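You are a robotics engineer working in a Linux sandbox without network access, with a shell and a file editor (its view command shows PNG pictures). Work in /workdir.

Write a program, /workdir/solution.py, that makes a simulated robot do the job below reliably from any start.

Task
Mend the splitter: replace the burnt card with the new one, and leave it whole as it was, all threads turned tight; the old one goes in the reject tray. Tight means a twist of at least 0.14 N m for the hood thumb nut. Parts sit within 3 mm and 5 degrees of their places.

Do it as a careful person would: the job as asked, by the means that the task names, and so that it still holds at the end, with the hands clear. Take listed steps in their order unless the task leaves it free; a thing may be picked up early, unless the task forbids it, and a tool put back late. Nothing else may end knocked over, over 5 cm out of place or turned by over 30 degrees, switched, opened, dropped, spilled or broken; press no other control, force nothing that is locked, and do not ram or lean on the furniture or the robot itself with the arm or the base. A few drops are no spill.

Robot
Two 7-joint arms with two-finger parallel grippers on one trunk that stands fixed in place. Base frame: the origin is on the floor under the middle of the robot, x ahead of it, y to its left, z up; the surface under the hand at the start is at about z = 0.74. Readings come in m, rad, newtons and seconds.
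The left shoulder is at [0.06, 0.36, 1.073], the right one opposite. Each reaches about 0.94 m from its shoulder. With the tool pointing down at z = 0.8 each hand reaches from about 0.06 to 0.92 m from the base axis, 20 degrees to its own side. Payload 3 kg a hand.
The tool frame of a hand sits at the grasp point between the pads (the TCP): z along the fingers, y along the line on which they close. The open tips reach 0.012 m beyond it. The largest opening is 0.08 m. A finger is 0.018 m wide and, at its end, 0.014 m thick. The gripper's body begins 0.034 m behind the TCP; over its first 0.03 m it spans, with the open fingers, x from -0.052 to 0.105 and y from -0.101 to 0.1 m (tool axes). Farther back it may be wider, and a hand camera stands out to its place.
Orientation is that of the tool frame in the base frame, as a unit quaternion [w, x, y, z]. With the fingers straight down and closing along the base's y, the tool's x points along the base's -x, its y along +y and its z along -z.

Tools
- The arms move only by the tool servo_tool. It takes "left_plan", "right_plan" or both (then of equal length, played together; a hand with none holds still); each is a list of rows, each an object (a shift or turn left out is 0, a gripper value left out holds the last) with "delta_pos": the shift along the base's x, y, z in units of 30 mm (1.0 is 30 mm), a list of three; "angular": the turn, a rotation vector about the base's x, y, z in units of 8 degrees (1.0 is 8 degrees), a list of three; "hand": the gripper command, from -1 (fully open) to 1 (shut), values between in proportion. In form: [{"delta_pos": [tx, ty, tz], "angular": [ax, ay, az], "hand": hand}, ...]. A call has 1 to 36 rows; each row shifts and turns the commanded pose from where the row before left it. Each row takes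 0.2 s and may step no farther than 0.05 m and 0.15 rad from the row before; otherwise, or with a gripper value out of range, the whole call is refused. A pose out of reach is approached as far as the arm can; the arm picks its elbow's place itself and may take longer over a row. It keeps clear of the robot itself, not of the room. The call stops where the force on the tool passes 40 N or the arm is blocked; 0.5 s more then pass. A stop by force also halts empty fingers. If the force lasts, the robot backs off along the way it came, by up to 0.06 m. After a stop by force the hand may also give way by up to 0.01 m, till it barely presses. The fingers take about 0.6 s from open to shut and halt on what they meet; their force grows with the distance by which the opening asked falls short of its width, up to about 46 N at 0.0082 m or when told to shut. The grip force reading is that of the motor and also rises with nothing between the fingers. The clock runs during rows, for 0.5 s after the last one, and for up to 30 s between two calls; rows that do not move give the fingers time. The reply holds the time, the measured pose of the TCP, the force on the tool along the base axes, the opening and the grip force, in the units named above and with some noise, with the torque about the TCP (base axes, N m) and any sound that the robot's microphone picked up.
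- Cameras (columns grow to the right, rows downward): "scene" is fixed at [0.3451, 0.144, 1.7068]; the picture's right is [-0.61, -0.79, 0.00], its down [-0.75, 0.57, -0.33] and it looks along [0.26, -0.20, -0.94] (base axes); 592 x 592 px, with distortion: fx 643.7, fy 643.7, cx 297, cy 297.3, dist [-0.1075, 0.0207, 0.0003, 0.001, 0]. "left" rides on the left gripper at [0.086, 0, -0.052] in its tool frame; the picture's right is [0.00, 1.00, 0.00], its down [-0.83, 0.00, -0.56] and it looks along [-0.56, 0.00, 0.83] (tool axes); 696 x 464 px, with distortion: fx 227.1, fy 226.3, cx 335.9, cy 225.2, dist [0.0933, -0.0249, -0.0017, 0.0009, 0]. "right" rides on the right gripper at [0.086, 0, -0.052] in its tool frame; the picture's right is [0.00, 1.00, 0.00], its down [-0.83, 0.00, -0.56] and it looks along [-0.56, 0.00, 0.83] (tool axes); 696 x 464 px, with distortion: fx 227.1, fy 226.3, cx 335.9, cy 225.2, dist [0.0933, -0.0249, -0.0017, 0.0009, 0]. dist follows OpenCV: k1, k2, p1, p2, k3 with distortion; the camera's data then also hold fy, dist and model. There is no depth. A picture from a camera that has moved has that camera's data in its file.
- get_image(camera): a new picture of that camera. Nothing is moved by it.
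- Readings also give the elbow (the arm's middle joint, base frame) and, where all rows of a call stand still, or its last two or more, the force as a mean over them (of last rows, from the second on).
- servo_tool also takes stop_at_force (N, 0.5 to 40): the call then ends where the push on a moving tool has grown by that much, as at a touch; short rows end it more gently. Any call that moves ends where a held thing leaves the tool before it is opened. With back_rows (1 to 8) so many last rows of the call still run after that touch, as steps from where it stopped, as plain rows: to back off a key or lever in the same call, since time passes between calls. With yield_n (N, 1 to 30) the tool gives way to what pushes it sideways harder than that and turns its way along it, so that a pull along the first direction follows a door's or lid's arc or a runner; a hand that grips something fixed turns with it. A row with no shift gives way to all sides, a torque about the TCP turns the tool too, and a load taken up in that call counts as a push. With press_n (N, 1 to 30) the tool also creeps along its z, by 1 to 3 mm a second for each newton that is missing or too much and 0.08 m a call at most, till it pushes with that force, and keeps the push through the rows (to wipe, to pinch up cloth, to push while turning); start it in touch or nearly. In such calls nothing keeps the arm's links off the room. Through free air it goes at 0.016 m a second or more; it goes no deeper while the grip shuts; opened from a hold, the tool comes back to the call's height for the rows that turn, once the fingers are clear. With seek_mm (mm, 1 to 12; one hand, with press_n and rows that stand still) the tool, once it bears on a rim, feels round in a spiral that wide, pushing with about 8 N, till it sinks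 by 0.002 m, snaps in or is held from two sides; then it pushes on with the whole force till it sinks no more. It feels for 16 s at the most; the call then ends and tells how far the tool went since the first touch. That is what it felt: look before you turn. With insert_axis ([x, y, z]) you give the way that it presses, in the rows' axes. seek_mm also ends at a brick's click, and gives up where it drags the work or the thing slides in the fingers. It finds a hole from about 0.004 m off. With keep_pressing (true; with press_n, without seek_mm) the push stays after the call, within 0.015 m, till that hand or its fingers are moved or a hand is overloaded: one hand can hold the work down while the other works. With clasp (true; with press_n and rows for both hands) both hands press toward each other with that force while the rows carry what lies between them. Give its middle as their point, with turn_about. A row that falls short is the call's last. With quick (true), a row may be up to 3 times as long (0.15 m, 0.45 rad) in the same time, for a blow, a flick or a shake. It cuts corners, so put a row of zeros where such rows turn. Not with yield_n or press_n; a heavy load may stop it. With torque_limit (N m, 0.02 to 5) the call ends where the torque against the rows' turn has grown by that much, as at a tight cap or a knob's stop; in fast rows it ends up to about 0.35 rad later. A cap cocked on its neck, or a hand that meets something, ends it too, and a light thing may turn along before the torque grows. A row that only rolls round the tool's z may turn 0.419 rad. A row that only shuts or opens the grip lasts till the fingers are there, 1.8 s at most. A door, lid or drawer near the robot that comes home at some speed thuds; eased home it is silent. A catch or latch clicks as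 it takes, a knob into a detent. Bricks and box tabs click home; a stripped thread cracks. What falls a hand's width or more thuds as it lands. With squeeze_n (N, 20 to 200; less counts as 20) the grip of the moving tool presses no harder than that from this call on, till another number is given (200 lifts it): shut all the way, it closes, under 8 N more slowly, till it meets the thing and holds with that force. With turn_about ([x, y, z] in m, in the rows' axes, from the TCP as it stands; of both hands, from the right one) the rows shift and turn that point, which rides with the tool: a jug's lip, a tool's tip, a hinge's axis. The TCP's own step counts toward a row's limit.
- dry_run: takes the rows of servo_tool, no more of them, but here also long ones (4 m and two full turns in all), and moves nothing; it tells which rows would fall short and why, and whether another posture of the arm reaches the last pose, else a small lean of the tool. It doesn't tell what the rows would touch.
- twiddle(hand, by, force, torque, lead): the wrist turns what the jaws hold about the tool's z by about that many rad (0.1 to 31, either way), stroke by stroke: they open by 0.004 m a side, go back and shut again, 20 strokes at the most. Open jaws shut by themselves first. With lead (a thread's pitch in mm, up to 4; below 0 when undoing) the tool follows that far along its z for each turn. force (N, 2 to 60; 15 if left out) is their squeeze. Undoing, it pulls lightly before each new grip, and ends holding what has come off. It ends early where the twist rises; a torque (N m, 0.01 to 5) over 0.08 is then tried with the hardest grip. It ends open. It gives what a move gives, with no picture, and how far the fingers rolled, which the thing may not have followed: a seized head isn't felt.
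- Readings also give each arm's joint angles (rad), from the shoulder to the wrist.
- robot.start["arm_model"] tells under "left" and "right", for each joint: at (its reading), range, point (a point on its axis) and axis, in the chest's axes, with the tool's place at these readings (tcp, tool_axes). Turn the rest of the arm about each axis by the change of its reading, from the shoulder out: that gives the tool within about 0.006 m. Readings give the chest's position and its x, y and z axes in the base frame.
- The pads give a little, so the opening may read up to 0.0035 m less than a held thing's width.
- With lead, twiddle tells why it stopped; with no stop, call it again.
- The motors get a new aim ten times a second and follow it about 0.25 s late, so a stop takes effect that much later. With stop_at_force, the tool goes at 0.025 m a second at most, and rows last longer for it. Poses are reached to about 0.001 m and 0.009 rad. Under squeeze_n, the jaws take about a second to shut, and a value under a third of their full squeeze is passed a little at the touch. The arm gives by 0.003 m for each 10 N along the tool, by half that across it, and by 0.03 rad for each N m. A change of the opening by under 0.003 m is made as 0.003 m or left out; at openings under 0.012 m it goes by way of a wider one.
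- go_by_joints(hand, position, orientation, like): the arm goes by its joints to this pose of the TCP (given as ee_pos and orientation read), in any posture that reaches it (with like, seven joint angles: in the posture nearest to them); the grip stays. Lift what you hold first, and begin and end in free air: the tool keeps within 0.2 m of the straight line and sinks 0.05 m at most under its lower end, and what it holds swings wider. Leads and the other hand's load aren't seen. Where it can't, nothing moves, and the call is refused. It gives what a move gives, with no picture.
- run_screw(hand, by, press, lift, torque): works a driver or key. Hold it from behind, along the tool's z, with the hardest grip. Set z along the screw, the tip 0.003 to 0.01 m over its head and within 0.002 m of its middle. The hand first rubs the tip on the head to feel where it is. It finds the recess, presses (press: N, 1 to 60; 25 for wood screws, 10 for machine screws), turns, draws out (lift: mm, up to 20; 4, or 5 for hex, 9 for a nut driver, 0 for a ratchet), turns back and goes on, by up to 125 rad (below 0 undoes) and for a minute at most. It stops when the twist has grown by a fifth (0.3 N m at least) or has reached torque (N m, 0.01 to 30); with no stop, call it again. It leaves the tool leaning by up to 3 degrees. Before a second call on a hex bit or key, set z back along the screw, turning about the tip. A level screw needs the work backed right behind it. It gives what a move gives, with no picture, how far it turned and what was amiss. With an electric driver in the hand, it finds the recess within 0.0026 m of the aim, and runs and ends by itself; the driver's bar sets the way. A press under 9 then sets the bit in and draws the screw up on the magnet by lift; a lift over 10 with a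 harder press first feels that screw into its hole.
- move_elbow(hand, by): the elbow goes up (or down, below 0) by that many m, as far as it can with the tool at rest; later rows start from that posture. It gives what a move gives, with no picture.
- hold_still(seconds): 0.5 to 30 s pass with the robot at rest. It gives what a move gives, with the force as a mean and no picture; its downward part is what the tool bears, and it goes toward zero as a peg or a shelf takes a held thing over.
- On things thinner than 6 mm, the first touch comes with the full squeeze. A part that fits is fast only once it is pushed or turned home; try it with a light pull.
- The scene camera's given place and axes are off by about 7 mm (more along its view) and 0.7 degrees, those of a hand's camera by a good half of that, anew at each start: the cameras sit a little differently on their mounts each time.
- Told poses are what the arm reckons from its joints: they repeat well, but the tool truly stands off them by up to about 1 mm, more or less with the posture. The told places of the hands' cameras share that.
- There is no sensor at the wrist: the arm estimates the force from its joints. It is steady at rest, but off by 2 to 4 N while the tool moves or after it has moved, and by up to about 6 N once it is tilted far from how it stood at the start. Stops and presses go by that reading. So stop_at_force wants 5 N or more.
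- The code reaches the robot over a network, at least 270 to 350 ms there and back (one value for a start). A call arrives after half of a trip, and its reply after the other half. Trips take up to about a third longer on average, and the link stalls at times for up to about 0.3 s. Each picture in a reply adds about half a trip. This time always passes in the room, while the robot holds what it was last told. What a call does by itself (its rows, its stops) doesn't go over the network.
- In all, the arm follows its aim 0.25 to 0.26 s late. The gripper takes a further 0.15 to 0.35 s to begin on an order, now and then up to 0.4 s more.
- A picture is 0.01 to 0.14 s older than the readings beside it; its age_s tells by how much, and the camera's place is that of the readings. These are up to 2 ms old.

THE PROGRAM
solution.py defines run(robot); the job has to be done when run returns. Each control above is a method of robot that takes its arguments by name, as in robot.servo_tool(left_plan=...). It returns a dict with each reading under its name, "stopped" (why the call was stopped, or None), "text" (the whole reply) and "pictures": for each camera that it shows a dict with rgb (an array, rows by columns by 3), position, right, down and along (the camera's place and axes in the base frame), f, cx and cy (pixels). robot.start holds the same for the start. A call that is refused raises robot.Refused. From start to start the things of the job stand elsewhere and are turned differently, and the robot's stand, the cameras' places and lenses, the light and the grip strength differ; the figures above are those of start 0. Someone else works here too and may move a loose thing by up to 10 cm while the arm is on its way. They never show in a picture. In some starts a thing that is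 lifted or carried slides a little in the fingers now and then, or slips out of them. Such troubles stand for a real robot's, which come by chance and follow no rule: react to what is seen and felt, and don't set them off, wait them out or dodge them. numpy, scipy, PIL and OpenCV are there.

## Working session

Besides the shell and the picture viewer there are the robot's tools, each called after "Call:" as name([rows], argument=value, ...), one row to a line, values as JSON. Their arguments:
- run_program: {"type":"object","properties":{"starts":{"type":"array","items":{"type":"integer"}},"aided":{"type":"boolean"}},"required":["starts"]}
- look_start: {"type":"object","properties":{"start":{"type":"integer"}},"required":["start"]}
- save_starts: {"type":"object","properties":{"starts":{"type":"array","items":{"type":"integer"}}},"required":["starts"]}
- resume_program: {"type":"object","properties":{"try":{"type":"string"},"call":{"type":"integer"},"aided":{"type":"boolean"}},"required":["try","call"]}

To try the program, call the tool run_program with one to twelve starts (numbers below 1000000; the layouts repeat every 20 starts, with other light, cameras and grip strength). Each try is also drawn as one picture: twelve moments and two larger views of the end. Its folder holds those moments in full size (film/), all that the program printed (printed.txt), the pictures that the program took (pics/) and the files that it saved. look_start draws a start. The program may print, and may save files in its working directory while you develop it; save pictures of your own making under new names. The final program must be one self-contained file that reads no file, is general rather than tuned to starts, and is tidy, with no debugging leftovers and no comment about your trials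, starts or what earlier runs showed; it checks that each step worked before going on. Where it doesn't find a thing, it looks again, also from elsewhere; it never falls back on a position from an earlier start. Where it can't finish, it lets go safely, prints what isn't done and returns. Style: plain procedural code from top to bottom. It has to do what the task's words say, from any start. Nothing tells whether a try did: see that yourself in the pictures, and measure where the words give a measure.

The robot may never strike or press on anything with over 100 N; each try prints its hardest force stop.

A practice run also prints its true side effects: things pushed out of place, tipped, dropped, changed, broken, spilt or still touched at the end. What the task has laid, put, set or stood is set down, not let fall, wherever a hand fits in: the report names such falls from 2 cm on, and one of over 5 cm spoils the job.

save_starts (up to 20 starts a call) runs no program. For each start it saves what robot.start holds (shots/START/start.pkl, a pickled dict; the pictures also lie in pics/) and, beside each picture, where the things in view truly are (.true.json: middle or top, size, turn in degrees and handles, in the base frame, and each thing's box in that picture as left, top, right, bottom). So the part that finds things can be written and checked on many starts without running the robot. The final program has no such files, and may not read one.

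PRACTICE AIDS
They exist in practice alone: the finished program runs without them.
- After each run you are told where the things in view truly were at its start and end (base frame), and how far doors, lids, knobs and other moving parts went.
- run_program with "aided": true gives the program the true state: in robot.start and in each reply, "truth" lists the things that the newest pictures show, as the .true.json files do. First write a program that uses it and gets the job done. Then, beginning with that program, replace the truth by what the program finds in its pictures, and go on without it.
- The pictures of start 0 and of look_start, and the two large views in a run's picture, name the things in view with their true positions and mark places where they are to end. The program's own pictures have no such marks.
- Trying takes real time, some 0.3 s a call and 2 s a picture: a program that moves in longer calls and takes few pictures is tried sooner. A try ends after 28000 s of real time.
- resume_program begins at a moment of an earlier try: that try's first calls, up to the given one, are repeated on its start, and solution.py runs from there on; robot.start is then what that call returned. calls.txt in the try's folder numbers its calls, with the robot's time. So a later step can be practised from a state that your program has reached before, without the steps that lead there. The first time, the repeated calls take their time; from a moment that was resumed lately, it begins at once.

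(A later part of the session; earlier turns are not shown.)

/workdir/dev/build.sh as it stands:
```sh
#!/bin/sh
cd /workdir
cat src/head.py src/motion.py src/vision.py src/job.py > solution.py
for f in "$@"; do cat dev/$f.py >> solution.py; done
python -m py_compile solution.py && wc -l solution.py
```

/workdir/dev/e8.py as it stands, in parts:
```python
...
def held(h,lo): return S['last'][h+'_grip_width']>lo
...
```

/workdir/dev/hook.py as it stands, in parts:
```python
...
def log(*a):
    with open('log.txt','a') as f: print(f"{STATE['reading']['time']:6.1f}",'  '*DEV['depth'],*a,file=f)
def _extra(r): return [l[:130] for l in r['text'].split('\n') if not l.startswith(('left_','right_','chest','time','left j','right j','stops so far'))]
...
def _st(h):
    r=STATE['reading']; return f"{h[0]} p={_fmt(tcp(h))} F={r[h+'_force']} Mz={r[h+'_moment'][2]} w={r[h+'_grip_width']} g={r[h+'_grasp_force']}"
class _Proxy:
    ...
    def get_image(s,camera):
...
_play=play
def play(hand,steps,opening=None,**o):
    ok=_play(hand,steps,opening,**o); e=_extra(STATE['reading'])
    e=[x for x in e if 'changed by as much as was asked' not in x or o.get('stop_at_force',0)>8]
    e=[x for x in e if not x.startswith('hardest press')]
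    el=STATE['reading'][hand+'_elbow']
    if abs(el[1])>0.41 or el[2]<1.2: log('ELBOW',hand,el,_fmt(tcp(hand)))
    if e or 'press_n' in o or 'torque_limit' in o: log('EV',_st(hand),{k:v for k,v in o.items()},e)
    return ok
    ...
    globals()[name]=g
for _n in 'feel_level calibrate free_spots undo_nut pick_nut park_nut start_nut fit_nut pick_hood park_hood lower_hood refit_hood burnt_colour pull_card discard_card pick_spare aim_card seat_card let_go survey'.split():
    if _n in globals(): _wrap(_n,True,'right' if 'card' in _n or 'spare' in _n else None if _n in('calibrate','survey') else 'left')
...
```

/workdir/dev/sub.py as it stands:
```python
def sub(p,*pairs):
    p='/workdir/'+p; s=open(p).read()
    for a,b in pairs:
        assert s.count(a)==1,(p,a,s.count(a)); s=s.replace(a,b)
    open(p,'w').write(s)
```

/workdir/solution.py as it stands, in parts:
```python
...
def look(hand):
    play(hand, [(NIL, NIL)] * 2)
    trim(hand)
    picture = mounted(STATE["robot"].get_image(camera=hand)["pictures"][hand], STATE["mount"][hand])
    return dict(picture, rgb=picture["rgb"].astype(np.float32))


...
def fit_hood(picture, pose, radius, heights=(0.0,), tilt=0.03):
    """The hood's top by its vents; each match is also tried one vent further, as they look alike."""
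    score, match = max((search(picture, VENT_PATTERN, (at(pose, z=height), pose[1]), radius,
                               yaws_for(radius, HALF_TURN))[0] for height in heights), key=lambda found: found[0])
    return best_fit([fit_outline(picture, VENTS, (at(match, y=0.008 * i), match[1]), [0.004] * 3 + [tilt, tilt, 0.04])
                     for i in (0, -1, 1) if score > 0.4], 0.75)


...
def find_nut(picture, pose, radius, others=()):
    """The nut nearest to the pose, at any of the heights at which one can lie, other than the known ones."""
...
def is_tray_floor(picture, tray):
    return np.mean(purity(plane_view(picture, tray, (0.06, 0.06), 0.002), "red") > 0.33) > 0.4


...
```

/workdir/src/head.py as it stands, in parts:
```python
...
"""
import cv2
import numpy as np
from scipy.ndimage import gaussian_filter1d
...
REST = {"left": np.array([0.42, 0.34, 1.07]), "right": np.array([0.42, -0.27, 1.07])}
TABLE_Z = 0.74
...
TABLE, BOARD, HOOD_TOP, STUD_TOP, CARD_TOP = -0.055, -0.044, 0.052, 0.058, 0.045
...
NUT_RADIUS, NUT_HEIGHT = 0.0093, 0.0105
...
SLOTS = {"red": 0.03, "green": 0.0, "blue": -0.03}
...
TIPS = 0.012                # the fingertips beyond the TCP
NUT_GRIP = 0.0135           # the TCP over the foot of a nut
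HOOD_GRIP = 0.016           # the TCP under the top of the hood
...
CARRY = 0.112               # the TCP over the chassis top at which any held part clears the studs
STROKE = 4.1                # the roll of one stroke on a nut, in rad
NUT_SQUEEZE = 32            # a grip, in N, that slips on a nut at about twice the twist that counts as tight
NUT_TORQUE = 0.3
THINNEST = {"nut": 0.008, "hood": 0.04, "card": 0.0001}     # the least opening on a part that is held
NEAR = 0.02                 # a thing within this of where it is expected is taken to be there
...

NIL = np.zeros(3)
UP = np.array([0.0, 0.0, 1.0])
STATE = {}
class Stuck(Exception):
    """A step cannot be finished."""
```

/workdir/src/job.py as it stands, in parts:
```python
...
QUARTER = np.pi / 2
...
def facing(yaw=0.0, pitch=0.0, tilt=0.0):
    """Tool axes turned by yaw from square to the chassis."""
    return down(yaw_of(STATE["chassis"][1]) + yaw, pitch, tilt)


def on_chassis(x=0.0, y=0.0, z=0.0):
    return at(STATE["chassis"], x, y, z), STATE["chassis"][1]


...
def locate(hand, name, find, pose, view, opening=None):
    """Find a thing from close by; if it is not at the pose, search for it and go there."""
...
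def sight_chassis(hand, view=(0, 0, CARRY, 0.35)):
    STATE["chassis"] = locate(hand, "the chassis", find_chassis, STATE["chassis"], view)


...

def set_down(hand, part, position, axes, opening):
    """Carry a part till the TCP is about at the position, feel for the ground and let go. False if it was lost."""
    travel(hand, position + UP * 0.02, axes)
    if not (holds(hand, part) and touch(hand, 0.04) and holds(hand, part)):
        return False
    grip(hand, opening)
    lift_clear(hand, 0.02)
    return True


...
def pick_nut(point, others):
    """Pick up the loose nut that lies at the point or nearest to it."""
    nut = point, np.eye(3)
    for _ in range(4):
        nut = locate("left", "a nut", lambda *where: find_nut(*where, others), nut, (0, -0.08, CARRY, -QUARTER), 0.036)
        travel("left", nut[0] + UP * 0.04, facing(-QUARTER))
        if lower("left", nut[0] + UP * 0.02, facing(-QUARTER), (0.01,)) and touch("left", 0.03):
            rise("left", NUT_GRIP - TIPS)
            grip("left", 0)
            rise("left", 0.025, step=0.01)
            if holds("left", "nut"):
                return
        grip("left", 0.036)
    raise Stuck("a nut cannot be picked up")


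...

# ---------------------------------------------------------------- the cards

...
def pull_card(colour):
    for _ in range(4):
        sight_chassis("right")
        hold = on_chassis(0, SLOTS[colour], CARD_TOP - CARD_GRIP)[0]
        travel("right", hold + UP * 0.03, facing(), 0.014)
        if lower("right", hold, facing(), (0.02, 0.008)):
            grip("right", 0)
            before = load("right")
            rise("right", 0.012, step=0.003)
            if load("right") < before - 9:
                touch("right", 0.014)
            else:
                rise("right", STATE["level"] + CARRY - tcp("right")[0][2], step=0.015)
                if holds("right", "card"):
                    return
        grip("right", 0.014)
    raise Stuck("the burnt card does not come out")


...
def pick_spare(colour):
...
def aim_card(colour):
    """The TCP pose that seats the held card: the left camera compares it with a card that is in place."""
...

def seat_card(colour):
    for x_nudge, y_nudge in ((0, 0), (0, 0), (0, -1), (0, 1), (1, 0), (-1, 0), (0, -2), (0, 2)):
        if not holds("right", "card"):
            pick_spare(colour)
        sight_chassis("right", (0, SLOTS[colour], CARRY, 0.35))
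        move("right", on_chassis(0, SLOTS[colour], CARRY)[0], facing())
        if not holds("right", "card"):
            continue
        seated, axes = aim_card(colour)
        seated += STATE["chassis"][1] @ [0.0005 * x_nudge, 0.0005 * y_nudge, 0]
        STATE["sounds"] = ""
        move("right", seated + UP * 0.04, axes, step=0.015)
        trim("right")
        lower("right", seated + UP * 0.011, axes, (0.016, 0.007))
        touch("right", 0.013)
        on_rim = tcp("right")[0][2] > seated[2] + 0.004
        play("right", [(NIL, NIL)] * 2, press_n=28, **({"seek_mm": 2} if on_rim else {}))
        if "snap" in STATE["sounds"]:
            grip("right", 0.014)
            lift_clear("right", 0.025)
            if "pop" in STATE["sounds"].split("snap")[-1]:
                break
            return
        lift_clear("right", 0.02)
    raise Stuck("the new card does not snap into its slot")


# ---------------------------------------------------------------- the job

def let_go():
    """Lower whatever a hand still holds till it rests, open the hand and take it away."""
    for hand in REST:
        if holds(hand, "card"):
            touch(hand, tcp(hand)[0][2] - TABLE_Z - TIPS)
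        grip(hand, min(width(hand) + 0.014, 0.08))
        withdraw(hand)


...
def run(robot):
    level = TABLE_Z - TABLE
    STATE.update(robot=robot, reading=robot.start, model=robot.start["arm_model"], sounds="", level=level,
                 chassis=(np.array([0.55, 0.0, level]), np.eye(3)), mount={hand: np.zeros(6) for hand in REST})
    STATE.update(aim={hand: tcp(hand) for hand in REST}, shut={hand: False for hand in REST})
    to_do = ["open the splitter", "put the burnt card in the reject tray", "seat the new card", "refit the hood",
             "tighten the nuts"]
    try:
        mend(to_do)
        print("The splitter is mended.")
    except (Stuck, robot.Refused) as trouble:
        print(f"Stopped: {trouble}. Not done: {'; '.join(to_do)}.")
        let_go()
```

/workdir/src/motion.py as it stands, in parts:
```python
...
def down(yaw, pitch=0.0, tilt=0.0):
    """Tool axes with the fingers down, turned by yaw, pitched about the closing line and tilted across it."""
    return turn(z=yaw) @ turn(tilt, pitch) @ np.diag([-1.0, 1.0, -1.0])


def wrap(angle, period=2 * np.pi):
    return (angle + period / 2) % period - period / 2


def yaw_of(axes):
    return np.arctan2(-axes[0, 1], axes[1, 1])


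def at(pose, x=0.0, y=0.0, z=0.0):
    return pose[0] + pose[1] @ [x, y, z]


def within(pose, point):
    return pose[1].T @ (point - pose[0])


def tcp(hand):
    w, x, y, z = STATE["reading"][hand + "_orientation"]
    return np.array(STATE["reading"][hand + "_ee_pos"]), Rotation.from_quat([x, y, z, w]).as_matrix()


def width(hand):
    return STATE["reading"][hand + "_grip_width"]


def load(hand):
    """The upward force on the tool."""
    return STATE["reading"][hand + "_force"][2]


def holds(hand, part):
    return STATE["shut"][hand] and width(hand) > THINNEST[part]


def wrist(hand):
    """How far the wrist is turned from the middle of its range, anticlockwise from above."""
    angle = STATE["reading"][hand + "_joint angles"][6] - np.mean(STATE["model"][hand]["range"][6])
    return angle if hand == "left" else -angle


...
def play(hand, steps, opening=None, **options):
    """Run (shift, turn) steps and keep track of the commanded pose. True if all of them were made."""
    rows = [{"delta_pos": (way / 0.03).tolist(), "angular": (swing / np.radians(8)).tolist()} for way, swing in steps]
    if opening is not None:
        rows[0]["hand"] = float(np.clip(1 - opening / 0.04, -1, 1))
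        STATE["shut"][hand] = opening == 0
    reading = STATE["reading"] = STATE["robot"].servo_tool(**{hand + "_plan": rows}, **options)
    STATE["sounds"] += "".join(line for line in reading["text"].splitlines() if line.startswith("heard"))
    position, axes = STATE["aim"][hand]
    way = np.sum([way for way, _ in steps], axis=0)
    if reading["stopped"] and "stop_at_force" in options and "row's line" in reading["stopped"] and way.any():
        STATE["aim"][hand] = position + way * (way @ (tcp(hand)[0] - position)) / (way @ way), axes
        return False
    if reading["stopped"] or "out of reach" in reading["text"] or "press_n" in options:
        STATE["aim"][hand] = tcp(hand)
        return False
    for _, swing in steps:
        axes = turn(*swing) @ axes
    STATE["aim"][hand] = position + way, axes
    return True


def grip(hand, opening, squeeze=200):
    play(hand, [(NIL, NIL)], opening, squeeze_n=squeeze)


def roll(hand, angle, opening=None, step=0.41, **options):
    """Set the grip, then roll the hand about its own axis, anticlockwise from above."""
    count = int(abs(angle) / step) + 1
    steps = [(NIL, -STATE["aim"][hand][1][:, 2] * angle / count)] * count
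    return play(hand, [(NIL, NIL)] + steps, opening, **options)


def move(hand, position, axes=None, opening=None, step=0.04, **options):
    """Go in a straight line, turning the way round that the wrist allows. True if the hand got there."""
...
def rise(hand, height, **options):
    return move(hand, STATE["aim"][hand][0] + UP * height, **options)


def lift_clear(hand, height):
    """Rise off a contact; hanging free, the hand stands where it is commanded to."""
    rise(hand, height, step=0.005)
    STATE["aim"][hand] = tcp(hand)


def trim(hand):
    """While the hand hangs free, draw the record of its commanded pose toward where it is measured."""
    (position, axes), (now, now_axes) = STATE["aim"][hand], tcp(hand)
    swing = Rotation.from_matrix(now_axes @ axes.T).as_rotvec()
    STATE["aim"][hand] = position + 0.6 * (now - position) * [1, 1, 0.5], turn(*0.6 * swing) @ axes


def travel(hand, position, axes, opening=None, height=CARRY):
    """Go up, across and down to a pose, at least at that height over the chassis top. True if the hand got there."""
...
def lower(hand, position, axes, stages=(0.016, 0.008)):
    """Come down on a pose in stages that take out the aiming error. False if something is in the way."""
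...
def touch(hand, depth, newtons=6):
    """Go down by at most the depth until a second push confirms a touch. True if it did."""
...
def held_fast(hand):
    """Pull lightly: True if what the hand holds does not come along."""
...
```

```bash
cd /workdir; cp -r src tmp/src_017; cat > tmp/e1.py <<'EOF'
exec(open('/workdir/dev/sub.py').read())
sub('src/head.py',
('''    """A step cannot be finished."""
''','''    """A step cannot be finished."""


class Slipped(Exception):
    """The fingers have lost the part that they held."""
'''),
('"hood": 0.04,','"hood": 0.05,'))
sub('src/motion.py',
('''def holds(hand, part):
    return STATE["shut"][hand] and width(hand) > THINNEST[part]
''','''def holds(hand):
    return STATE["held"][hand]
'''),
('''        STATE["shut"][hand] = opening == 0
''','''        STATE["held"][hand] = None
'''),
('''    position, axes = STATE["aim"][hand]
    way = np.sum(''','''    if holds(hand) and ("left the tool" in reading["text"] or width(hand) < THINNEST[holds(hand)]):
        STATE["held"][hand], STATE["aim"][hand] = None, tcp(hand)
        raise Slipped
    position, axes = STATE["aim"][hand]
    way = np.sum('''),
('''def roll(hand''','''def take(hand, part):
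    """Shut the fingers on a part; from now on every move checks that it is still there."""
    grip(hand, 0)
    STATE["held"][hand] = part


def roll(hand'''))
s=open('/workdir/src/job.py').read()
a=s.index('def set_down'); 
s=s[:a]+'''def set_down(hand, position, axes, opening):
    """Carry the held part till the TCP is about at the position, feel for the ground and let go."""
    travel(hand, position + UP * 0.02, axes)
    if not touch(hand, 0.04):
        raise Stuck(f"there is no ground under the {holds(hand)}")
    grip(hand, opening)
    lift_clear(hand, 0.02)


def under(hand, height):
    """The point under the hand at this height over the board."""
    return np.append(tcp(hand)[0][:2], STATE["level"] + BOARD + height)


# ---------------------------------------------------------------- the nuts

def stud(y, height):
    """The point on a stud's axis at this height over the hood."""
    return on_chassis(0, y, HOOD_TOP + height)[0]


def rewind(y, end):
    """Let go of a nut, roll back to one end of the stroke and centre on the stud."""
    roll("left", end * STROKE / 2 - wrist("left"), 0.03)
    trim("left")
    move("left", stud(y, NUT_GRIP + 0.001), down(yaw_of(STATE["aim"]["left"][1])))


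def undo_nut(y):
    """Unscrew a nut; the hand ends up holding it."""
    for _ in range(3):
        sight_chassis("left")
        travel("left", stud(y, NUT_GRIP + 0.025), facing(-QUARTER), 0.034)
        if lower("left", stud(y, NUT_GRIP + 0.001), facing(-QUARTER), (0.014,)):
            break
    else:
        raise Stuck("the fingers do not go over a nut")
    for _ in range(20):
        rewind(y, -1)
        roll("left", STROKE, 0, squeeze_n=200)
        if not held_fast("left"):
            STATE["held"]["left"] = "nut"
            return
    raise Stuck("a nut does not come off")


def pick_nut(point, others):
    """Pick up the loose nut that lies at the point or nearest to it."""
    nut = point, np.eye(3)
    for _ in range(4):
        nut = locate("left", "a nut", lambda *where: find_nut(*where, others), nut, (0, -0.08, CARRY, -QUARTER), 0.036)
        travel("left", nut[0] + UP * 0.04, facing(-QUARTER))
        if lower("left", nut[0] + UP * 0.02, facing(-QUARTER), (0.01,)) and touch("left", 0.03):
            rise("left", NUT_GRIP - TIPS)
            take("left", "nut")
            with suppress(Slipped):
                rise("left", 0.025, step=0.01)
                return
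    raise Stuck("a nut cannot be picked up")


def park_nut(spot, others):
    for _ in range(4):
        with suppress(Slipped):
            if not holds("left"):
                pick_nut(under("left", NUT_HEIGHT / 2), others)
            lift_clear("left", 0.012)
            set_down("left", spot + UP * NUT_GRIP, facing(-QUARTER), 0.034)
            return spot + UP * NUT_HEIGHT / 2
    raise Stuck("a nut cannot be put aside")


def start_nut(y, nudge):
    """Set the held nut on its stud and turn it till the thread has it."""
    sight_chassis("left")
    axes = down(yaw_of(tcp("left")[1]) + 1.6 - wrist("left"))
    over = stud(y, STUD_TOP - HOOD_TOP + NUT_GRIP + 0.008) + nudge
    travel("left", over + UP * 0.016, axes)
    trim("left")
    lower("left", over, axes, (0.008,))
    if touch("left", 0.012):
        roll("left", -3.6, step=0.3, press_n=4)
        if held_fast("left"):
            return True
    lift_clear("left", 0.012)
    return False


def is_tight(y):
    """Turn a nut till a limited grip slips on it, then see that a firm grip meets the twist."""
    rewind(y, 0.5)
    roll("left", -1.2, 0, 0.1, squeeze_n=NUT_SQUEEZE)
    grip("left", 0.03)
    return not roll("left", -0.7, 0, 0.04, squeeze_n=200, torque_limit=NUT_TORQUE)


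def nut_gap(y):
    """How high a nut stands over the hood, felt with the fingertips."""
    grip("left", 0.03)
    lift_clear("left", 0.016)
    grip("left", 0.004)
    move("left", stud(y, NUT_HEIGHT + TIPS + 0.007))
    touch("left", 0.012)
    gap = tcp("left")[0][2] - stud(y, NUT_HEIGHT + TIPS)[2]
    lift_clear("left", 0.012)
    return gap


def fit_nut(y, point, others):
    for nudge in NUDGES:
        try:
            if not holds("left"):
                pick_nut(point, others)
            if start_nut(y, 0.001 * nudge):
                break
        except Slipped:
            point = under("left", NUT_HEIGHT / 2)
    else:
        raise Stuck("a nut does not take the thread")
    for stroke in range(16):
        rewind(y, 1)
        free = roll("left", -STROKE, 0, squeeze_n=NUT_SQUEEZE, torque_limit=NUT_TORQUE)
        if (not free or stroke >= 7) and is_tight(y):
            if nut_gap(y) < 0.0018:
                return
            travel("left", stud(y, NUT_GRIP + 0.025), facing(-QUARTER), 0.034, 0)
            lower("left", stud(y, NUT_GRIP + 0.001), facing(-QUARTER))
    raise Stuck("a nut does not come tight on the hood")


# ---------------------------------------------------------------- the hood

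def locate_hood(hood):
    return locate("left", "the hood", find_hood, hood, (0, 0, CARRY, -1.3), 0.08)


def pick_hood(hood):
    """Lift the hood from the pose, or from wherever it has got to."""
    for _ in range(4):
        hood = locate_hood(hood)
        axes = facing(wrap(yaw_of(hood[1]) - yaw_of(STATE["chassis"][1]), np.pi) - QUARTER)
        travel("left", hood[0] + UP * 0.025, axes)
        if lower("left", hood[0] - UP * HOOD_GRIP, axes, (0.032,)):
            take("left", "hood")
            with suppress(Slipped):
                rise("left", STATE["level"] + CARRY - tcp("left")[0][2], step=0.01)
                return
    raise Stuck("the hood cannot be lifted")


def park_hood(spot):
    hood = on_chassis(z=HOOD_TOP)
    for _ in range(4):
        try:
            if not holds("left"):
                pick_hood(hood)
            set_down("left", spot + UP * (HOOD_TOP - HOOD_GRIP), facing(-QUARTER), 0.08)
            return spot + UP * HOOD_TOP, STATE["chassis"][1]
        except Slipped:
            hood = under("left", HOOD_TOP), hood[1]
    raise Stuck("the hood cannot be put aside")


def lower_hood(nudge):
    """Bring the held hood down over the studs. True if it rests on the chassis."""
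    travel("left", on_chassis(z=CARRY)[0], facing(-QUARTER))
    picture, hand = look("left"), tcp("left")
    fit = fit_hood(picture, (hand[0] + UP * HOOD_GRIP, STATE["chassis"][1]), 0.015, (-0.012, -0.006, 0))
    if not fit:
        return False
    axes = STATE["chassis"][1] @ fit[1][1].T @ hand[1]
    seated = on_chassis(z=HOOD_TOP)[0] + nudge - axes @ within(hand, fit[1][0])
    lower("left", seated + UP * 0.012, axes, (0.056,))
    if touch("left", 0.02, 8) and tcp("left")[0][2] < seated[2] + 0.004:
        return True
    lift_clear("left", STATE["level"] + CARRY - tcp("left")[0][2])
    return False


def refit_hood(hood):
    """Put the hood back; the chassis is sighted first, as the hood in the hand hides its marks."""
    spot = hood[0] - UP * HOOD_TOP
    for nudge in NUDGES:
        sight_chassis("left")
        pick_hood(hood)
        try:
            if not lower_hood(0.001 * nudge):
                hood = park_hood(spot)
                continue
            grip("left", 0.08)
            lift_clear("left", 0.03)
        except Slipped:
            pass
        hood = locate_hood(on_chassis(z=HOOD_TOP))
        if np.linalg.norm(within(STATE["chassis"], hood[0]) - UP * HOOD_TOP) < 0.003:
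            return
    raise Stuck("the hood does not go over the studs")


'''+s[s.index('# ---------------------------------------------------------------- the cards'):]
open('/workdir/src/job.py','w').write(s)
sub('src/job.py',
('''            grip("right", 0)
            before = load("right")
            rise("right", 0.012, step=0.003)
            if load("right") < before - 9:
                touch("right", 0.014)
            else:
                rise("right", STATE["level"] + CARRY - tcp("right")[0][2], step=0.015)
                if holds("right", "card"):
                    return
        grip("right", 0.014)
''','''            take("right", "card")
            before = load("right")
            with suppress(Slipped):
                rise("right", 0.012, step=0.003)
                if load("right") > before - 9:
                    rise("right", STATE["level"] + CARRY - tcp("right")[0][2], step=0.015)
                    return
                touch("right", 0.014)
        grip("right", 0.014)
'''),
('''    for _ in range(4):
        tray = locate("right", "the reject tray", find_tray, tray, (0.03, 0, CARRY, 0))
        travel("right", at(tray, 0.004, 0, 0.05), lean)
        if not holds("right", "card"):
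            break
        if touch("right", 0.04) and is_tray_floor(look("right"), tray):
            grip("right", 0.02)
            move("right", at((tcp("right")[0], tray[1]), -0.018, 0, -0.014), step=0.004, stop_at_force=6)
            lift_clear("right", 0.03)
            break
        lift_clear("right", 0.03)
''','''    with suppress(Slipped):
        for _ in range(4):
            tray = locate("right", "the reject tray", find_tray, tray, (0.03, 0, CARRY, 0))
            travel("right", at(tray, 0.004, 0, 0.05), lean)
            if touch("right", 0.04) and is_tray_floor(look("right"), tray):
                grip("right", 0.02)
                move("right", at((tcp("right")[0], tray[1]), -0.018, 0, -0.014), step=0.004, stop_at_force=6)
                lift_clear("right", 0.03)
                break
            lift_clear("right", 0.03)
'''),
('''            grip("right", 0)
            rise("right", 0.03, step=0.008)
            if holds("right", "card"):
                return
''','''            take("right", "card")
            with suppress(Slipped):
                rise("right", 0.03, step=0.008)
                return
'''))
s=open('/workdir/src/job.py').read()
a=s.index('def seat_card'); b=s.index('# ---------------------------------------------------------------- the job')
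s=s[:a]+'''def push_card(colour, nudge):
    """Set the held card into its slot and press it home. True if it snapped in."""
    sight_chassis("right", (0, SLOTS[colour], CARRY, 0.35))
    move("right", on_chassis(0, SLOTS[colour], CARRY)[0], facing())
    seated, axes = aim_card(colour)
    seated += nudge
    STATE["sounds"] = ""
    move("right", seated + UP * 0.04, axes, step=0.015)
    trim("right")
    lower("right", seated + UP * 0.011, axes, (0.016, 0.007))
    touch("right", 0.013)
    if tcp("right")[0][2] > seated[2] + 0.004:
        play("right", [(NIL, NIL)] * 2, press_n=28, seek_mm=2)
    if "snap" not in STATE["sounds"]:
        play("right", [(NIL, NIL)] * 12, press_n=30)
    if "snap" in STATE["sounds"]:
        grip("right", 0.014)
    lift_clear("right", 0.025)
    return not holds("right") and "pop" not in STATE["sounds"].split("snap")[-1]


def seat_card(colour):
    for nudge in NUDGES:
        with suppress(Slipped):
            if not holds("right"):
                pick_spare(colour)
            if push_card(colour, 0.0007 * nudge):
                return
    raise Stuck("the new card does not snap into its slot")


'''+s[b:]
open('/workdir/src/job.py','w').write(s)
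sub('src/job.py',
('''        if holds(hand, "card"):
            touch(hand, tcp(hand)[0][2] - TABLE_Z - TIPS)
''','''        with suppress(Slipped):
            if holds(hand):
                touch(hand, tcp(hand)[0][2] - TABLE_Z - TIPS)
'''),
('shut={hand: False for hand in REST}','held={hand: None for hand in REST}'))
sub('src/head.py',
('import cv2\n','from contextlib import suppress\n\nimport cv2\n'),
('''NIL = np.zeros(3)''','''# How the aim is shifted from one attempt at fitting a part to the next.
NUDGES = np.array([(0, 0, 0), (0, 0, 0), (0, -1, 0), (0, 1, 0), (1, 0, 0), (-1, 0, 0), (0, 0, 0)])

NIL = np.zeros(3)'''))
sub('dev/hook.py',
("    if abs(el[1])>0.41 or el[2]<1.2:","    if el[1]<-0.43 or el[2]<1.15:"),
("    ok=_play(hand,steps,opening,**o); e=_extra(STATE['reading'])","    try: ok=_play(hand,steps,opening,**o)\n    except Slipped:\n        log('SLIPPED',_st(hand),_extra(STATE['reading']),'call',STATE['robot'].calls); raise\n    e=_extra(STATE['reading'])"),
("aim_card seat_card","aim_card push_card seat_card"),
("l[:130]","l[:160]"))
EOF
python tmp/e1.py && cat > dev/mkres.py <<'EOF'
"""mkres.py RUN STATECALL 'code' : build solution.py that restores STATE and runs code"""
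import sys,pickle,base64,subprocess,glob
run,call,code=sys.argv[1],int(sys.argv[2]),sys.argv[3]
fs=[f for f in sorted(glob.glob(f'/workdir/runs/{run}/state_*.pkl')) if int(f[-8:-4])<=call]
st=pickle.load(open(fs[-1],'rb')); st.pop('shut',None)
subprocess.run(['/workdir/dev/build.sh','hook'])
body='\n'.join('        '+l for l in code.split('\n'))
open('/workdir/solution.py','a').write(f'''
import base64
def run(robot):
    robot=_Proxy(robot); robot.calls={call}
    STATE.update(pickle.loads(base64.b64decode({base64.b64encode(pickle.dumps(st))!r})))
    STATE.update(robot=robot,reading=robot.start); STATE['aim']={{h:tcp(h) for h in REST}}; STATE['held']={{h:None for h in REST}}
    try:
{body}
    except Stuck as e: log('STUCK',e)
    log('END',robot.calls); robot.get_image('scene')
''')
print(fs[-1])
EOF
python dev/mkres.py 017_start0 253 "refit_hood((np.array([.6355,.3095,.8029]),STATE['chassis'][1]))
fit_nut(STUD_Y,np.array([.5554,.2396,.7562]),[])
fit_nut(-STUD_Y,np.array([.5555,.3096,.7562]),[stud(STUD_Y,0)])
withdraw('left')"
```

```text
1065 solution.py
/workdir/runs/017_start0/state_0242.pkl
```

Call:
resume_program(try="017_start0", call=253, aided=true)

```text
start 0: the program ran to its end; ended at 819 s after 150 calls; force stops 1, the hardest at 40 N; side effects: none; picture: runs/018_start0/film.png
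truly, at the start (base frame, m): card hood middle [0.615, 0.07, 0.821], turned -90.0 degrees; card middle [0.58, -0.093, 0.777], turned -90.0 degrees; hood thumb nut middle [0.615, 0.126, 0.852], turned -90.0 degrees; hood thumb nut middle [0.615, 0.014, 0.852], turned -90.0 degrees; reject tray top [0.655, -0.185, 0.755], turned -90.0 degrees; splitter chassis middle [0.613, 0.07, 0.802], turned -90.0 degrees; reject tray middle [0.655, -0.185, 0.762], turned -90.0 degrees; repair board middle [0.625, 0.07, 0.751], turned -90.0 degrees
truly, at the end (base frame, m): card hood middle [0.616, 0.069, 0.821], turned -90.0 degrees; hood thumb nut middle [0.616, 0.125, 0.852], turned -8.0 degrees; hood thumb nut middle [0.616, 0.013, 0.852], turned -8.0 degrees; burnt card middle [0.66, -0.185, 0.759], turned -178.0 degrees; reject tray top [0.656, -0.186, 0.755], turned -90.0 degrees; reject tray middle [0.656, -0.186, 0.762], turned -90.0 degrees; splitter chassis middle [0.614, 0.069, 0.802], turned -90.0 degrees
```

```bash
cd /workdir; cat runs/018_start0/log.txt | cut -c1-290 | sed 's/; the commanded.*//' | head -90
```

```text
 496.1  > refit_hood [635.5 309.5 802.9]r[-0.  -0.   0.1] call 253
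 501.3    pic 1 call 256 left [0.23, 0.2349, 1.3231] hood[636, 310, 777]y-90t0 card[616, 97, 819]y-90t0 card[616, 67, 819]y-90t0 card[616, 37, 819]y-90t0 nut[555, 239, 756]y91t0 nut[557, 309, 756]y92t0 BURNT[660, -185, 759]y-179t90 chassis[614, 70, 802]y-90t0 leaflet[864, 23, 873]y-86t0 tr
 501.3    = locate left the chassis -> [616.2  69.  794.9]r[-0.  -0.  -0.1] 
 501.3    > pick_hood [635.5 309.5 802.9]r[-0.  -0.   0.1] call 256
 506.5      pic 2 call 259 left [0.234, 0.3299, 1.348] pot[1020, 460, 789]y90t0
 506.5      = fit_hood 0.0200 -> 1.00:[636.5 309.5 802.1]r[-0.5  0.2 -0.3] 
 506.5      = locate left the hood 0.0800 -> [636.5 309.5 802.1]r[-0.5  0.2 -0.3] 
 514.0      = lower left -> True l p=[636.2 309.5 785.6]r[  0.3   0.3 -90.3] F=[0.7, 0.5, 0.3] Mz=0.0 w=0.0798 g=0.0
 516.0      = grip left -> None l p=[636.  309.5 785.9]r[  0.4   0.1 -90.3] F=[0.5, 1.1, 0.4] Mz=-0.02 w=0.0559 g=46.1
 519.5    < pick_hood -> None l p=[636.3 309.8 906.2]r[  0.4   0.1 -90.3] F=[-0.9, 0.9, -2.3] Mz=-0.07 w=0.0559 g=46.0
 519.5    > lower_hood [0. 0. 0.] call 265
 523.0      pic 3 call 268 left [0.2439, 0.2631, 1.3241] hood[616, 69, 898]y-90t0(in l [0.6 0.3 8.6])
 523.0      = fit_hood 0.0150 -> 1.00:[616.4  68.7 923.6]r[-0.3  0.1 -0.3] 
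 528.6      = lower left -> True l p=[615.7  68.7 841.8]r[  0.8   0.3 -89.9] F=[-0.2, 0.7, -0.1] Mz=0.03 w=0.0559 g=46.9
 533.0      = touch left 0.0200 -> True l p=[616.3  68.3 829.8]r[  0.4   0.3 -90. ] F=[0.0, 0.4, -0.1] Mz=-0.03 w=0.0559 g=46.1
 533.0    < lower_hood -> True l p=[616.3  68.3 829.8]r[  0.4   0.3 -90. ] F=[0.0, 0.4, -0.1] Mz=-0.03 w=0.0559 g=46.1
 534.4    = grip left 0.0800 -> None l p=[615.3  68.9 829.8]r[  0.4   0.3 -90. ] F=[-0.2, 0.7, 0.5] Mz=0.0 w=0.0798 g=0.0
 540.6    pic 4 call 278 left [0.2441, 0.261, 1.3241] hood[615, 70, 821]y-90t0
 540.6    = fit_hood 0.0200 -> 1.00:[615.7  68.7 846.6]r[-0.4  0.3 -0.1] 
 540.6    = locate left the hood 0.0800 -> [615.7  68.7 846.6]r[-0.4  0.3 -0.1] 
 540.6  < refit_hood -> None l p=[616.3  68.7 906.3]r[  0.4   0.2 -74.6] F=[-1.7, 0.1, -1.0] Mz=-0.04 w=0.0798 g=0.2
 540.6  > fit_nut 0.0560 [555.4 239.6 756.2] [] call 278
 540.6    > pick_nut [555.4 239.6 756.2] [] call 278
 544.5      pic 5 call 281 left [0.195, 0.305, 1.3649]
 544.5      = locate left a nut 0.0360 -> [555.6 238.5 761.8]r[-0. -0. -0.] 
 551.3      = lower left -> True l p=[556.  238.9 782.1]r[  0.1  -0.1 -90.2] F=[-0.4, 0.1, 2.1] Mz=-0.01 w=0.0361 g=0.0
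 556.1      = touch left 0.0300 -> True l p=[555.9 238.6 763.2]r[  0.1  -0.1 -90.2] F=[-0.7, 0.1, 1.6] Mz=-0.1 w=0.0361 g=0.0
 558.7      = grip left -> None l p=[555.6 238.8 764.5]r[ -0.   -0.  -90.2] F=[-1.0, -0.2, 0.7] Mz=-0.08 w=0.0191 g=45.6
 560.2    < pick_nut -> None l p=[555.8 238.7 789.7]r[  0.1  -0.1 -90. ] F=[0.3, 0.0, -0.8] Mz=-0.1 w=0.0191 g=46.3
 560.2    > start_nut 0.0560 [0. 0. 0.] call 290
 567.1      pic 6 call 294 left [0.2321, 0.2409, 1.324] nut[615, 69, 899]y-159t0(in l [0.8 0.1 7.6])
 567.1      = locate left the chassis -> [616.3  69.  794.9]r[-0.  -0.  -0.1] 
 572.8      = lower left -> True l p=[616.6 125.  874.2]r[ 0.  -0.3 24. ] F=[-1.0, 0.3, 2.0] Mz=0.07 w=0.0191 g=45.9
 574.8      EV l p=[616.2 125.8 867. ]r[ 0.  -0.2 24. ] F=[-1.0, -0.5, -0.6] Mz=-0.07 w=0.0189 g=46.0 {'stop_at_force': 6} ['stopped in row 6 (left hand): the force on the tool passed its limit at 40 N (the readings are from after the stop)
 578.0      = touch left 0.0120 -> True l p=[615.8 126.  865.2]r[ 0.1 -0.2 24. ] F=[-0.7, -0.2, 0.6] Mz=-0.01 w=0.0189 g=45.6
 581.6      EV l p=[615.5 125.7 864.5]r[  0.    0.4 177.5] F=[-3.5, 3.4, 4.6] Mz=0.0 w=0.0189 g=46.1 {'press_n': 4} []
 583.3      = held_fast left -> True l p=[615.5 125.7 864.5]r[  0.    0.5 177.5] F=[-1.5, 1.5, 0.4] Mz=-0.05 w=0.0189 g=45.7
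 583.3    < start_nut -> True l p=[615.5 125.7 864.5]r[  0.    0.5 177.5] F=[-1.5, 1.5, 0.4] Mz=-0.05 w=0.0189 g=45.7
 591.6    EV l p=[616.  125.8 860.8]r[  0.3  -0.3 163. ] F=[-2.2, 1.4, 1.2] Mz=-0.1 w=0.0191 g=31.3 {'squeeze_n': 32, 'torque_limit': 0.3} []
 600.0    EV l p=[615.6 125.8 860.9]r[  0.    0.  160.3] F=[-3.4, 1.3, 0.3] Mz=0.02 w=0.0191 g=29.8 {'squeeze_n': 32, 'torque_limit': 0.3} []
 608.6    EV l p=[615.5 125.9 861. ]r[  0.   -0.3 160.1] F=[-2.9, 2.6, 0.5] Mz=-0.11 w=0.0191 g=30.4 {'squeeze_n': 32, 'torque_limit': 0.3} []
 618.0    EV l p=[615.8 125.4 860.8]r[  0.2  -0.3 160. ] F=[-2.6, 2.1, 1.4] Mz=0.0 w=0.0186 g=30.0 {'squeeze_n': 32, 'torque_limit': 0.3} []
 627.5    EV l p=[615.7 125.6 860.5]r[  0.2  -0.3 159.9] F=[-4.3, 2.4, 0.1] Mz=-0.01 w=0.0186 g=30.2 {'squeeze_n': 32, 'torque_limit': 0.3} []
 636.0    EV l p=[616.2 125.7 861. ]r[  0.3  -0.2 159.7] F=[-3.1, 2.1, 0.5] Mz=0.01 w=0.0191 g=30.8 {'squeeze_n': 32, 'torque_limit': 0.3} []
 646.7    EV l p=[615.6 125.5 860.6]r[  0.2   0.3 159.7] F=[-2.7, 1.7, 0.9] Mz=0.03 w=0.0191 g=30.7 {'squeeze_n': 32, 'torque_limit': 0.3} []
 654.8    EV l p=[615.9 125.1 861.1]r[  -0.3    0.1 -128.2] F=[-1.4, 2.0, 0.5] Mz=-0.05 w=0.0191 g=27.6 {'squeeze_n': 32, 'torque_limit': 0.3} ['stopped in row 10 (left hand): the torque grew by the amount asked
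 664.1    = grip left 0.0300 -> None l p=[616.2 125.3 861.1]r[  0.    0.4 -86.6] F=[-0.3, 1.4, 0.2] Mz=-0.07 w=0.0299 g=0.1
 666.0    EV l p=[616.1 125.3 861. ]r[  0.1   0.3 -88.1] F=[0.5, 1.1, 0.2] Mz=-0.19 w=0.0189 g=46.0 {'squeeze_n': 200, 'torque_limit': 0.3} ['stopped in row 4 (left hand): the torque grew by the amount asked
 666.0    = is_tight 0.0560 -> True l p=[616.1 125.3 861. ]r[  0.1   0.3 -88.1] F=[0.5, 1.1, 0.2] Mz=-0.19 w=0.0189 g=46.0
 667.5    = grip left 0.0300 -> None l p=[616.2 125.3 861. ]r[  0.1   0.1 -87.4] F=[-0.3, 0.7, 0.3] Mz=-0.08 w=0.0299 g=0.1
 670.9    = grip left 0.0040 -> None l p=[615.9 125.  877.1]r[  0.1   0.1 -87.4] F=[-0.9, 0.5, -0.8] Mz=-0.13 w=0.0035 g=0.1
 675.5    = touch left 0.0120 -> True l p=[616.9 125.5 869.9]r[  0.1   0.1 -87.4] F=[-0.3, 1.5, 0.4] Mz=-0.05 w=0.0035 g=0.1
 677.0    = nut_gap 0.0560 -> 0.0005 l p=[616.9 125.5 881.9]r[  0.1   0.1 -87.2] F=[-0.7, -0.5, -1.2] Mz=-0.19 w=0.0035 g=0.0
 677.0  < fit_nut -> None l p=[616.9 125.5 881.9]r[  0.1   0.1 -87.2] F=[-0.7, -0.5, -1.2] Mz=-0.19 w=0.0035 g=0.0
 677.0  > fit_nut -0.0560 [555.5 309.6 756.2] [[616.4 125.  846.9]] call 339
 677.0    > pick_nut [555.5 309.6 756.2] [[616.4 125.  846.9]] call 339
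 681.0      pic 7 call 343 left [0.188, 0.337, 1.3728] hood[616, 69, 821]y-90t0 nut[616, 126, 852]y-9t0 chassis[614, 69, 802]y-90t0 tray[656, -186, 762]y-90t0
 681.0      = locate left a nut 0.0360 -> [557.4 308.3 761.7]r[ 0.  0. -0.] 
 687.7      = lower left -> True l p=[557.6 307.6 781.6]r[ -0.1   0.1 -90.3] F=[-0.2, 0.1, 1.0] Mz=0.01 w=0.0354 g=0.0
 692.5      = touch left 0.0300 -> True l p=[557.8 307.4 763.1]r[ -0.1  -0.  -90.3] F=[-1.0, 0.2, 1.0] Mz=-0.09 w=0.0354 g=0.0
 695.2      = grip left -> None l p=[557.2 307.9 764.7]r[ -0.1   0.1 -90.3] F=[-0.9, 0.0, -0.7] Mz=-0.09 w=0.0189 g=45.6
 696.7    < pick_nut -> None l p=[557.  307.9 788.9]r[ -0.1   0.1 -90.3] F=[-0.5, 1.1, -0.9] Mz=-0.03 w=0.0189 g=45.6
 696.7    > start_nut -0.0560 [0. 0. 0.] call 352
 703.7      pic 8 call 356 left [0.2471, 0.269, 1.3251] nut[616, 126, 852]y-8t0 nut[615, 68, 899]y-158t0(in l [ 1.  -0.1  8.2])
 703.7      = locate left the chassis -> [616.6  68.8 794.9]r[-0.  -0.   0.1] 
 709.6      = lower left -> True l p=[616.9  12.6 874.3]r[ 0.   0.2 17.7] F=[-0.5, 0.6, 1.0] Mz=-0.03 w=0.0189 g=46.2
 713.3      = touch left 0.0120 -> True l p=[616.7  13.3 866.1]r[-0.2  0.1 17.7] F=[0.5, -1.2, 0.1] Mz=-0.06 w=0.0189 g=46.2
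 717.0      EV l p=[616.   13.2 865.5]r[  0.3  -0.3 171.5] F=[-3.4, 2.2, 4.4] Mz=0.09 w=0.0189 g=46.4 {'press_n': 4} []
 718.7      = held_fast left -> True l p=[616.   13.2 865.5]r[  0.3  -0.3 171.4] F=[-1.0, 0.4, 0.3] Mz=0.09 w=0.0189 g=45.8
 718.7    < start_nut -> True l p=[616.   13.2 865.5]r[  0.3  -0.3 171.4] F=[-1.0, 0.4, 0.3] Mz=0.09 w=0.0189 g=45.8
 727.1    EV l p=[616.2  13.2 860.9]r[  0.   -0.2 145.4] F=[-1.7, 1.0, 0.5] Mz=-0.06 w=0.0189 g=30.3 {'squeeze_n': 32, 'torque_limit': 0.3} []
 735.9    EV l p=[616.3  13.2 860.9]r[  0.    0.  142.8] F=[-0.3, 0.3, 1.4] Mz=-0.02 w=0.0189 g=29.0 {'squeeze_n': 32, 'torque_limit': 0.3} []
 744.5    EV l p=[616.8  12.8 860.6]r[  0.   -0.2 142.1] F=[1.3, 2.9, -0.5] Mz=-0.03 w=0.0191 g=27.8 {'squeeze_n': 32, 'torque_limit': 0.3} []
 754.0    EV l p=[616.3  13.1 861.2]r[  0.3  -0.2 142.2] F=[-3.0, 3.5, -0.7] Mz=-0.07 w=0.0191 g=30.6 {'squeeze_n': 32, 'torque_limit': 0.3} []
 763.1    EV l p=[616.4  13.2 860.4]r[  0.2   0.2 142.1] F=[-0.5, 0.6, 0.4] Mz=-0.13 w=0.0191 g=27.7 {'squeeze_n': 32, 'torque_limit': 0.3} []
 772.5    EV l p=[616.2  13.3 860.2]r[  0.    0.  142.7] F=[-2.9, 2.1, 0.2] Mz=0.04 w=0.0186 g=30.0 {'squeeze_n': 32, 'torque_limit': 0.3} []
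 781.4    EV l p=[615.6  13.4 860.4]r[  0.3  -0.5 142.3] F=[-3.7, -0.8, 0.2] Mz=-0.11 w=0.0189 g=31.0 {'squeeze_n': 32, 'torque_limit': 0.3} []
 790.1    EV l p=[616.6  13.1 861. ]r[  -0.3   -0.  -155. ] F=[0.4, -0.4, 0.1] Mz=-0.06 w=0.0191 g=26.4 {'squeeze_n': 32, 'torque_limit': 0.3} ['stopped in row 10 (left hand): the torque grew by the amount asked
 799.2    = grip left 0.0300 -> None l p=[616.6  13.  861.1]r[   0.1    0.1 -103.9] F=[-0.3, -0.6, 0.4] Mz=-0.09 w=0.0301 g=0.1
 802.4    EV l p=[616.6  13.2 861.1]r[   0.3    0.3 -112.2] F=[-0.3, -1.7, -0.2] Mz=-0.15 w=0.0186 g=46.0 {'squeeze_n': 200, 'torque_limit': 0.3} ['stopped in row 6 (left hand): the torque grew by the amount asked
 802.4    = is_tight -0.0560 -> True l p=[616.6  13.2 861.1]r[   0.3    0.3 -112.2] F=[-0.3, -1.7, -0.2] Mz=-0.15 w=0.0186 g=46.0
 804.0    = grip left 0.0300 -> None l p=[616.7  13.2 861.1]r[   0.3    0.3 -112.2] F=[-1.2, -0.8, 0.1] Mz=-0.05 w=0.0297 g=0.0
 807.1    = grip left 0.0040 -> None l p=[616.3  13.  877.2]r[   0.3    0.3 -112.2] F=[-0.4, -0.4, -0.8] Mz=-0.12 w=0.0035 g=0.1
 812.0    = touch left 0.0120 -> True l p=[617.5  12.8 869.9]r[   0.1    0.3 -112.2] F=[-0.6, 0.6, 0.5] Mz=-0.02 w=0.0035 g=0.0
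 813.5    = nut_gap -0.0560 -> 0.0005 l p=[616.3  13.  882. ]r[   0.1    0.3 -112.2] F=[-0.5, -0.3, -1.4] Mz=-0.03 w=0.0035 g=0.1
 813.5  < fit_nut -> None l p=[616.3  13.  882. ]r[   0.1    0.3 -112.2] F=[-0.5, -0.3, -1.4] Mz=-0.03 w=0.0035 g=0.1
 818.6  END 402
 818.6  pic 9 call 403 scene  card[616, 66, 819]y-90t0 nut[616, 125, 852]y-8t0 nut[616, 13, 852]y-8t0 BURNT[660, -185, 759]y-178t90
```

View /workdir/runs/018_start0/film.png

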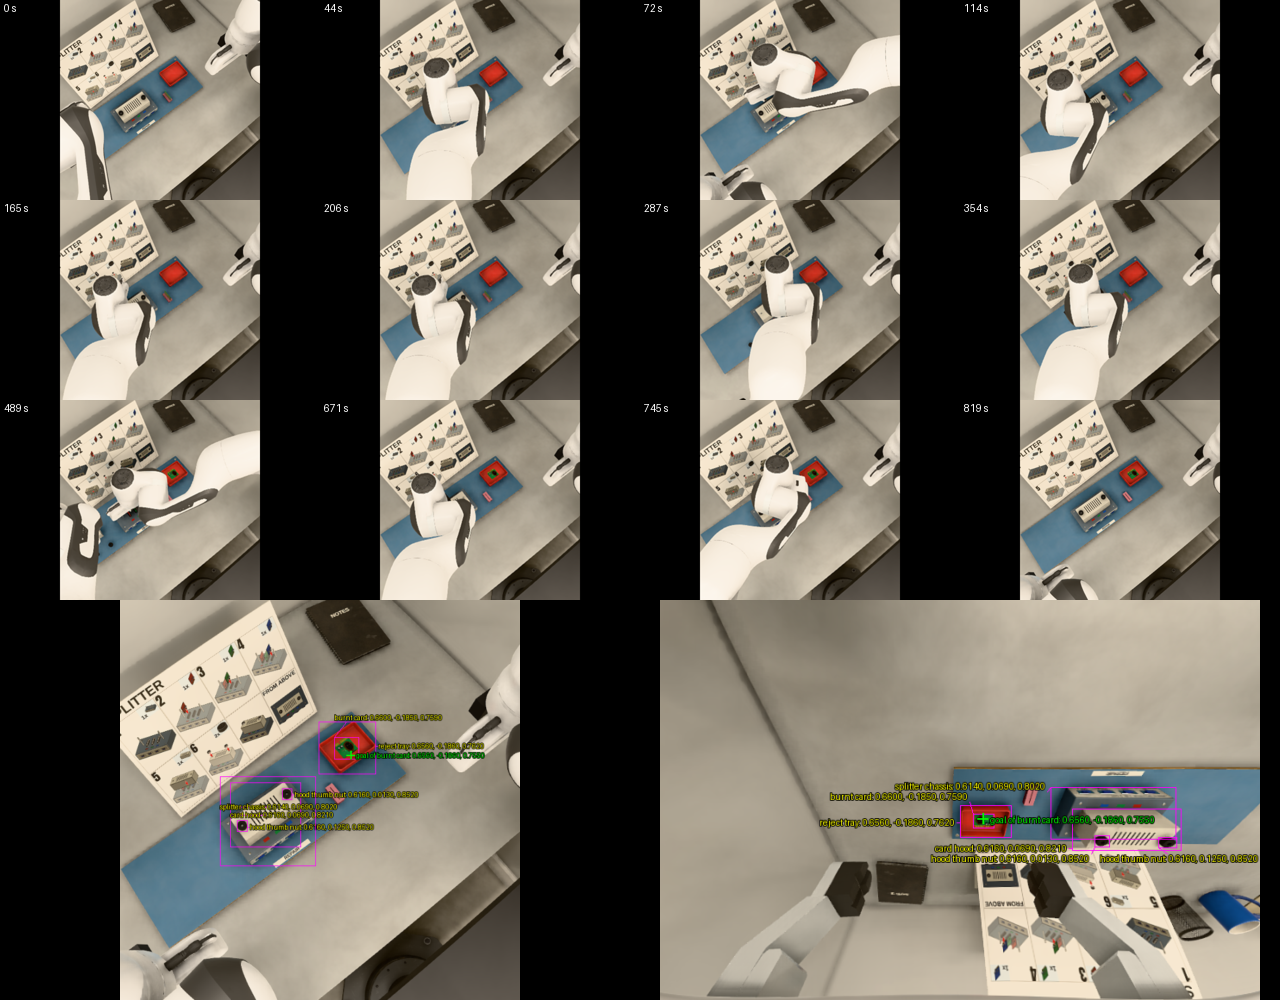

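```bash
cd /workdir; tail -3 runs/018_start0/calls.txt; python - <<'EOF'
exec(open('/workdir/dev/sub.py').read())
sub('dev/hook.py',("    e=[x for x in e if not x.startswith('hardest press')]","    if 'passed its limit' in STATE['reading']['text']: log('FULL',_extra(STATE['reading'],400))\n    e=[x for x in e if not x.startswith('hardest press')]"),
("def _extra(r): return [l[:160]","def _extra(r,n=160): return [l[:n]"))
EOF
python dev/mkres.py 018_start0 402 "def mz():
    v=[]
    for _ in range(4):
        play('left',[(NIL,NIL)]*3); v.append(STATE['reading']['left_moment'][2])
    return np.round(np.mean(v),3)
def ny():
    t=STATE['robot'].r.get_image(camera='right')['truth']
    return [(round(x['yaw'],1),x['centre'][2]) for x in t if 'nut' in x['name'] and 'centre' in x and x['centre'][1]>0.1]
y=STUD_Y
travel('right',on_chassis(-0.1,-0.2,0.1)[0],facing(QUARTER*0.7,-0.4))
sight_chassis('left')
travel('left', stud(y, NUT_GRIP + 0.025), facing(-QUARTER), 0.034)
lower('left', stud(y, NUT_GRIP + 0.001), facing(-QUARTER), (0.014,))
log('free',mz(),ny())
grip('left',0); log('grip',mz(),ny())
for i in range(16):
    roll('left',np.radians(4)); log('undo',np.round(np.degrees(yaw_of(tcp('left')[1])),1),mz(),ny(),STATE['sounds'])
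for i in range(22):
    roll('left',np.radians(-4)); log('do',np.round(np.degrees(yaw_of(tcp('left')[1])),1),mz(),ny(),STATE['sounds'])
grip('left',0.03); log('free',mz(),ny())"
```

```text
401 814.7 s servo_tool
402 818.6 s servo_tool
403 819.0 s get_image
1066 solution.py
/workdir/runs/018_start0/state_0356.pkl
```

Call:
resume_program(try="018_start0", call=402, aided=true)

```text
start 0: the program ran to its end; ended at 1155 s after 255 calls; force stops 1, the hardest at 40 N; side effects: none; picture: runs/019_start0/film.png
truly, at the start (base frame, m): card hood middle [0.615, 0.07, 0.821], turned -90.0 degrees; card middle [0.58, -0.093, 0.777], turned -90.0 degrees; hood thumb nut middle [0.615, 0.126, 0.852], turned -90.0 degrees; hood thumb nut middle [0.615, 0.014, 0.852], turned -90.0 degrees; reject tray top [0.655, -0.185, 0.755], turned -90.0 degrees; splitter chassis middle [0.613, 0.07, 0.802], turned -90.0 degrees; reject tray middle [0.655, -0.185, 0.762], turned -90.0 degrees; repair board middle [0.625, 0.07, 0.751], turned -90.0 degrees
truly, at the end (base frame, m): card hood middle [0.616, 0.069, 0.821], turned -90.0 degrees; hood thumb nut middle [0.616, 0.125, 0.852], turned -16.0 degrees; hood thumb nut middle [0.617, 0.013, 0.852], turned -8.0 degrees; burnt card middle [0.66, -0.185, 0.759], turned -179.0 degrees; reject tray top [0.656, -0.186, 0.755], turned -90.0 degrees; splitter chassis middle [0.615, 0.069, 0.802], turned -90.0 degrees; repair board middle [0.626, 0.069, 0.751], turned -90.0 degrees; reject tray middle [0.656, -0.186, 0.762], turned -90.0 degrees; splitter leaflet middle [0.864, 0.023, 0.873], turned -86.0 degrees
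```

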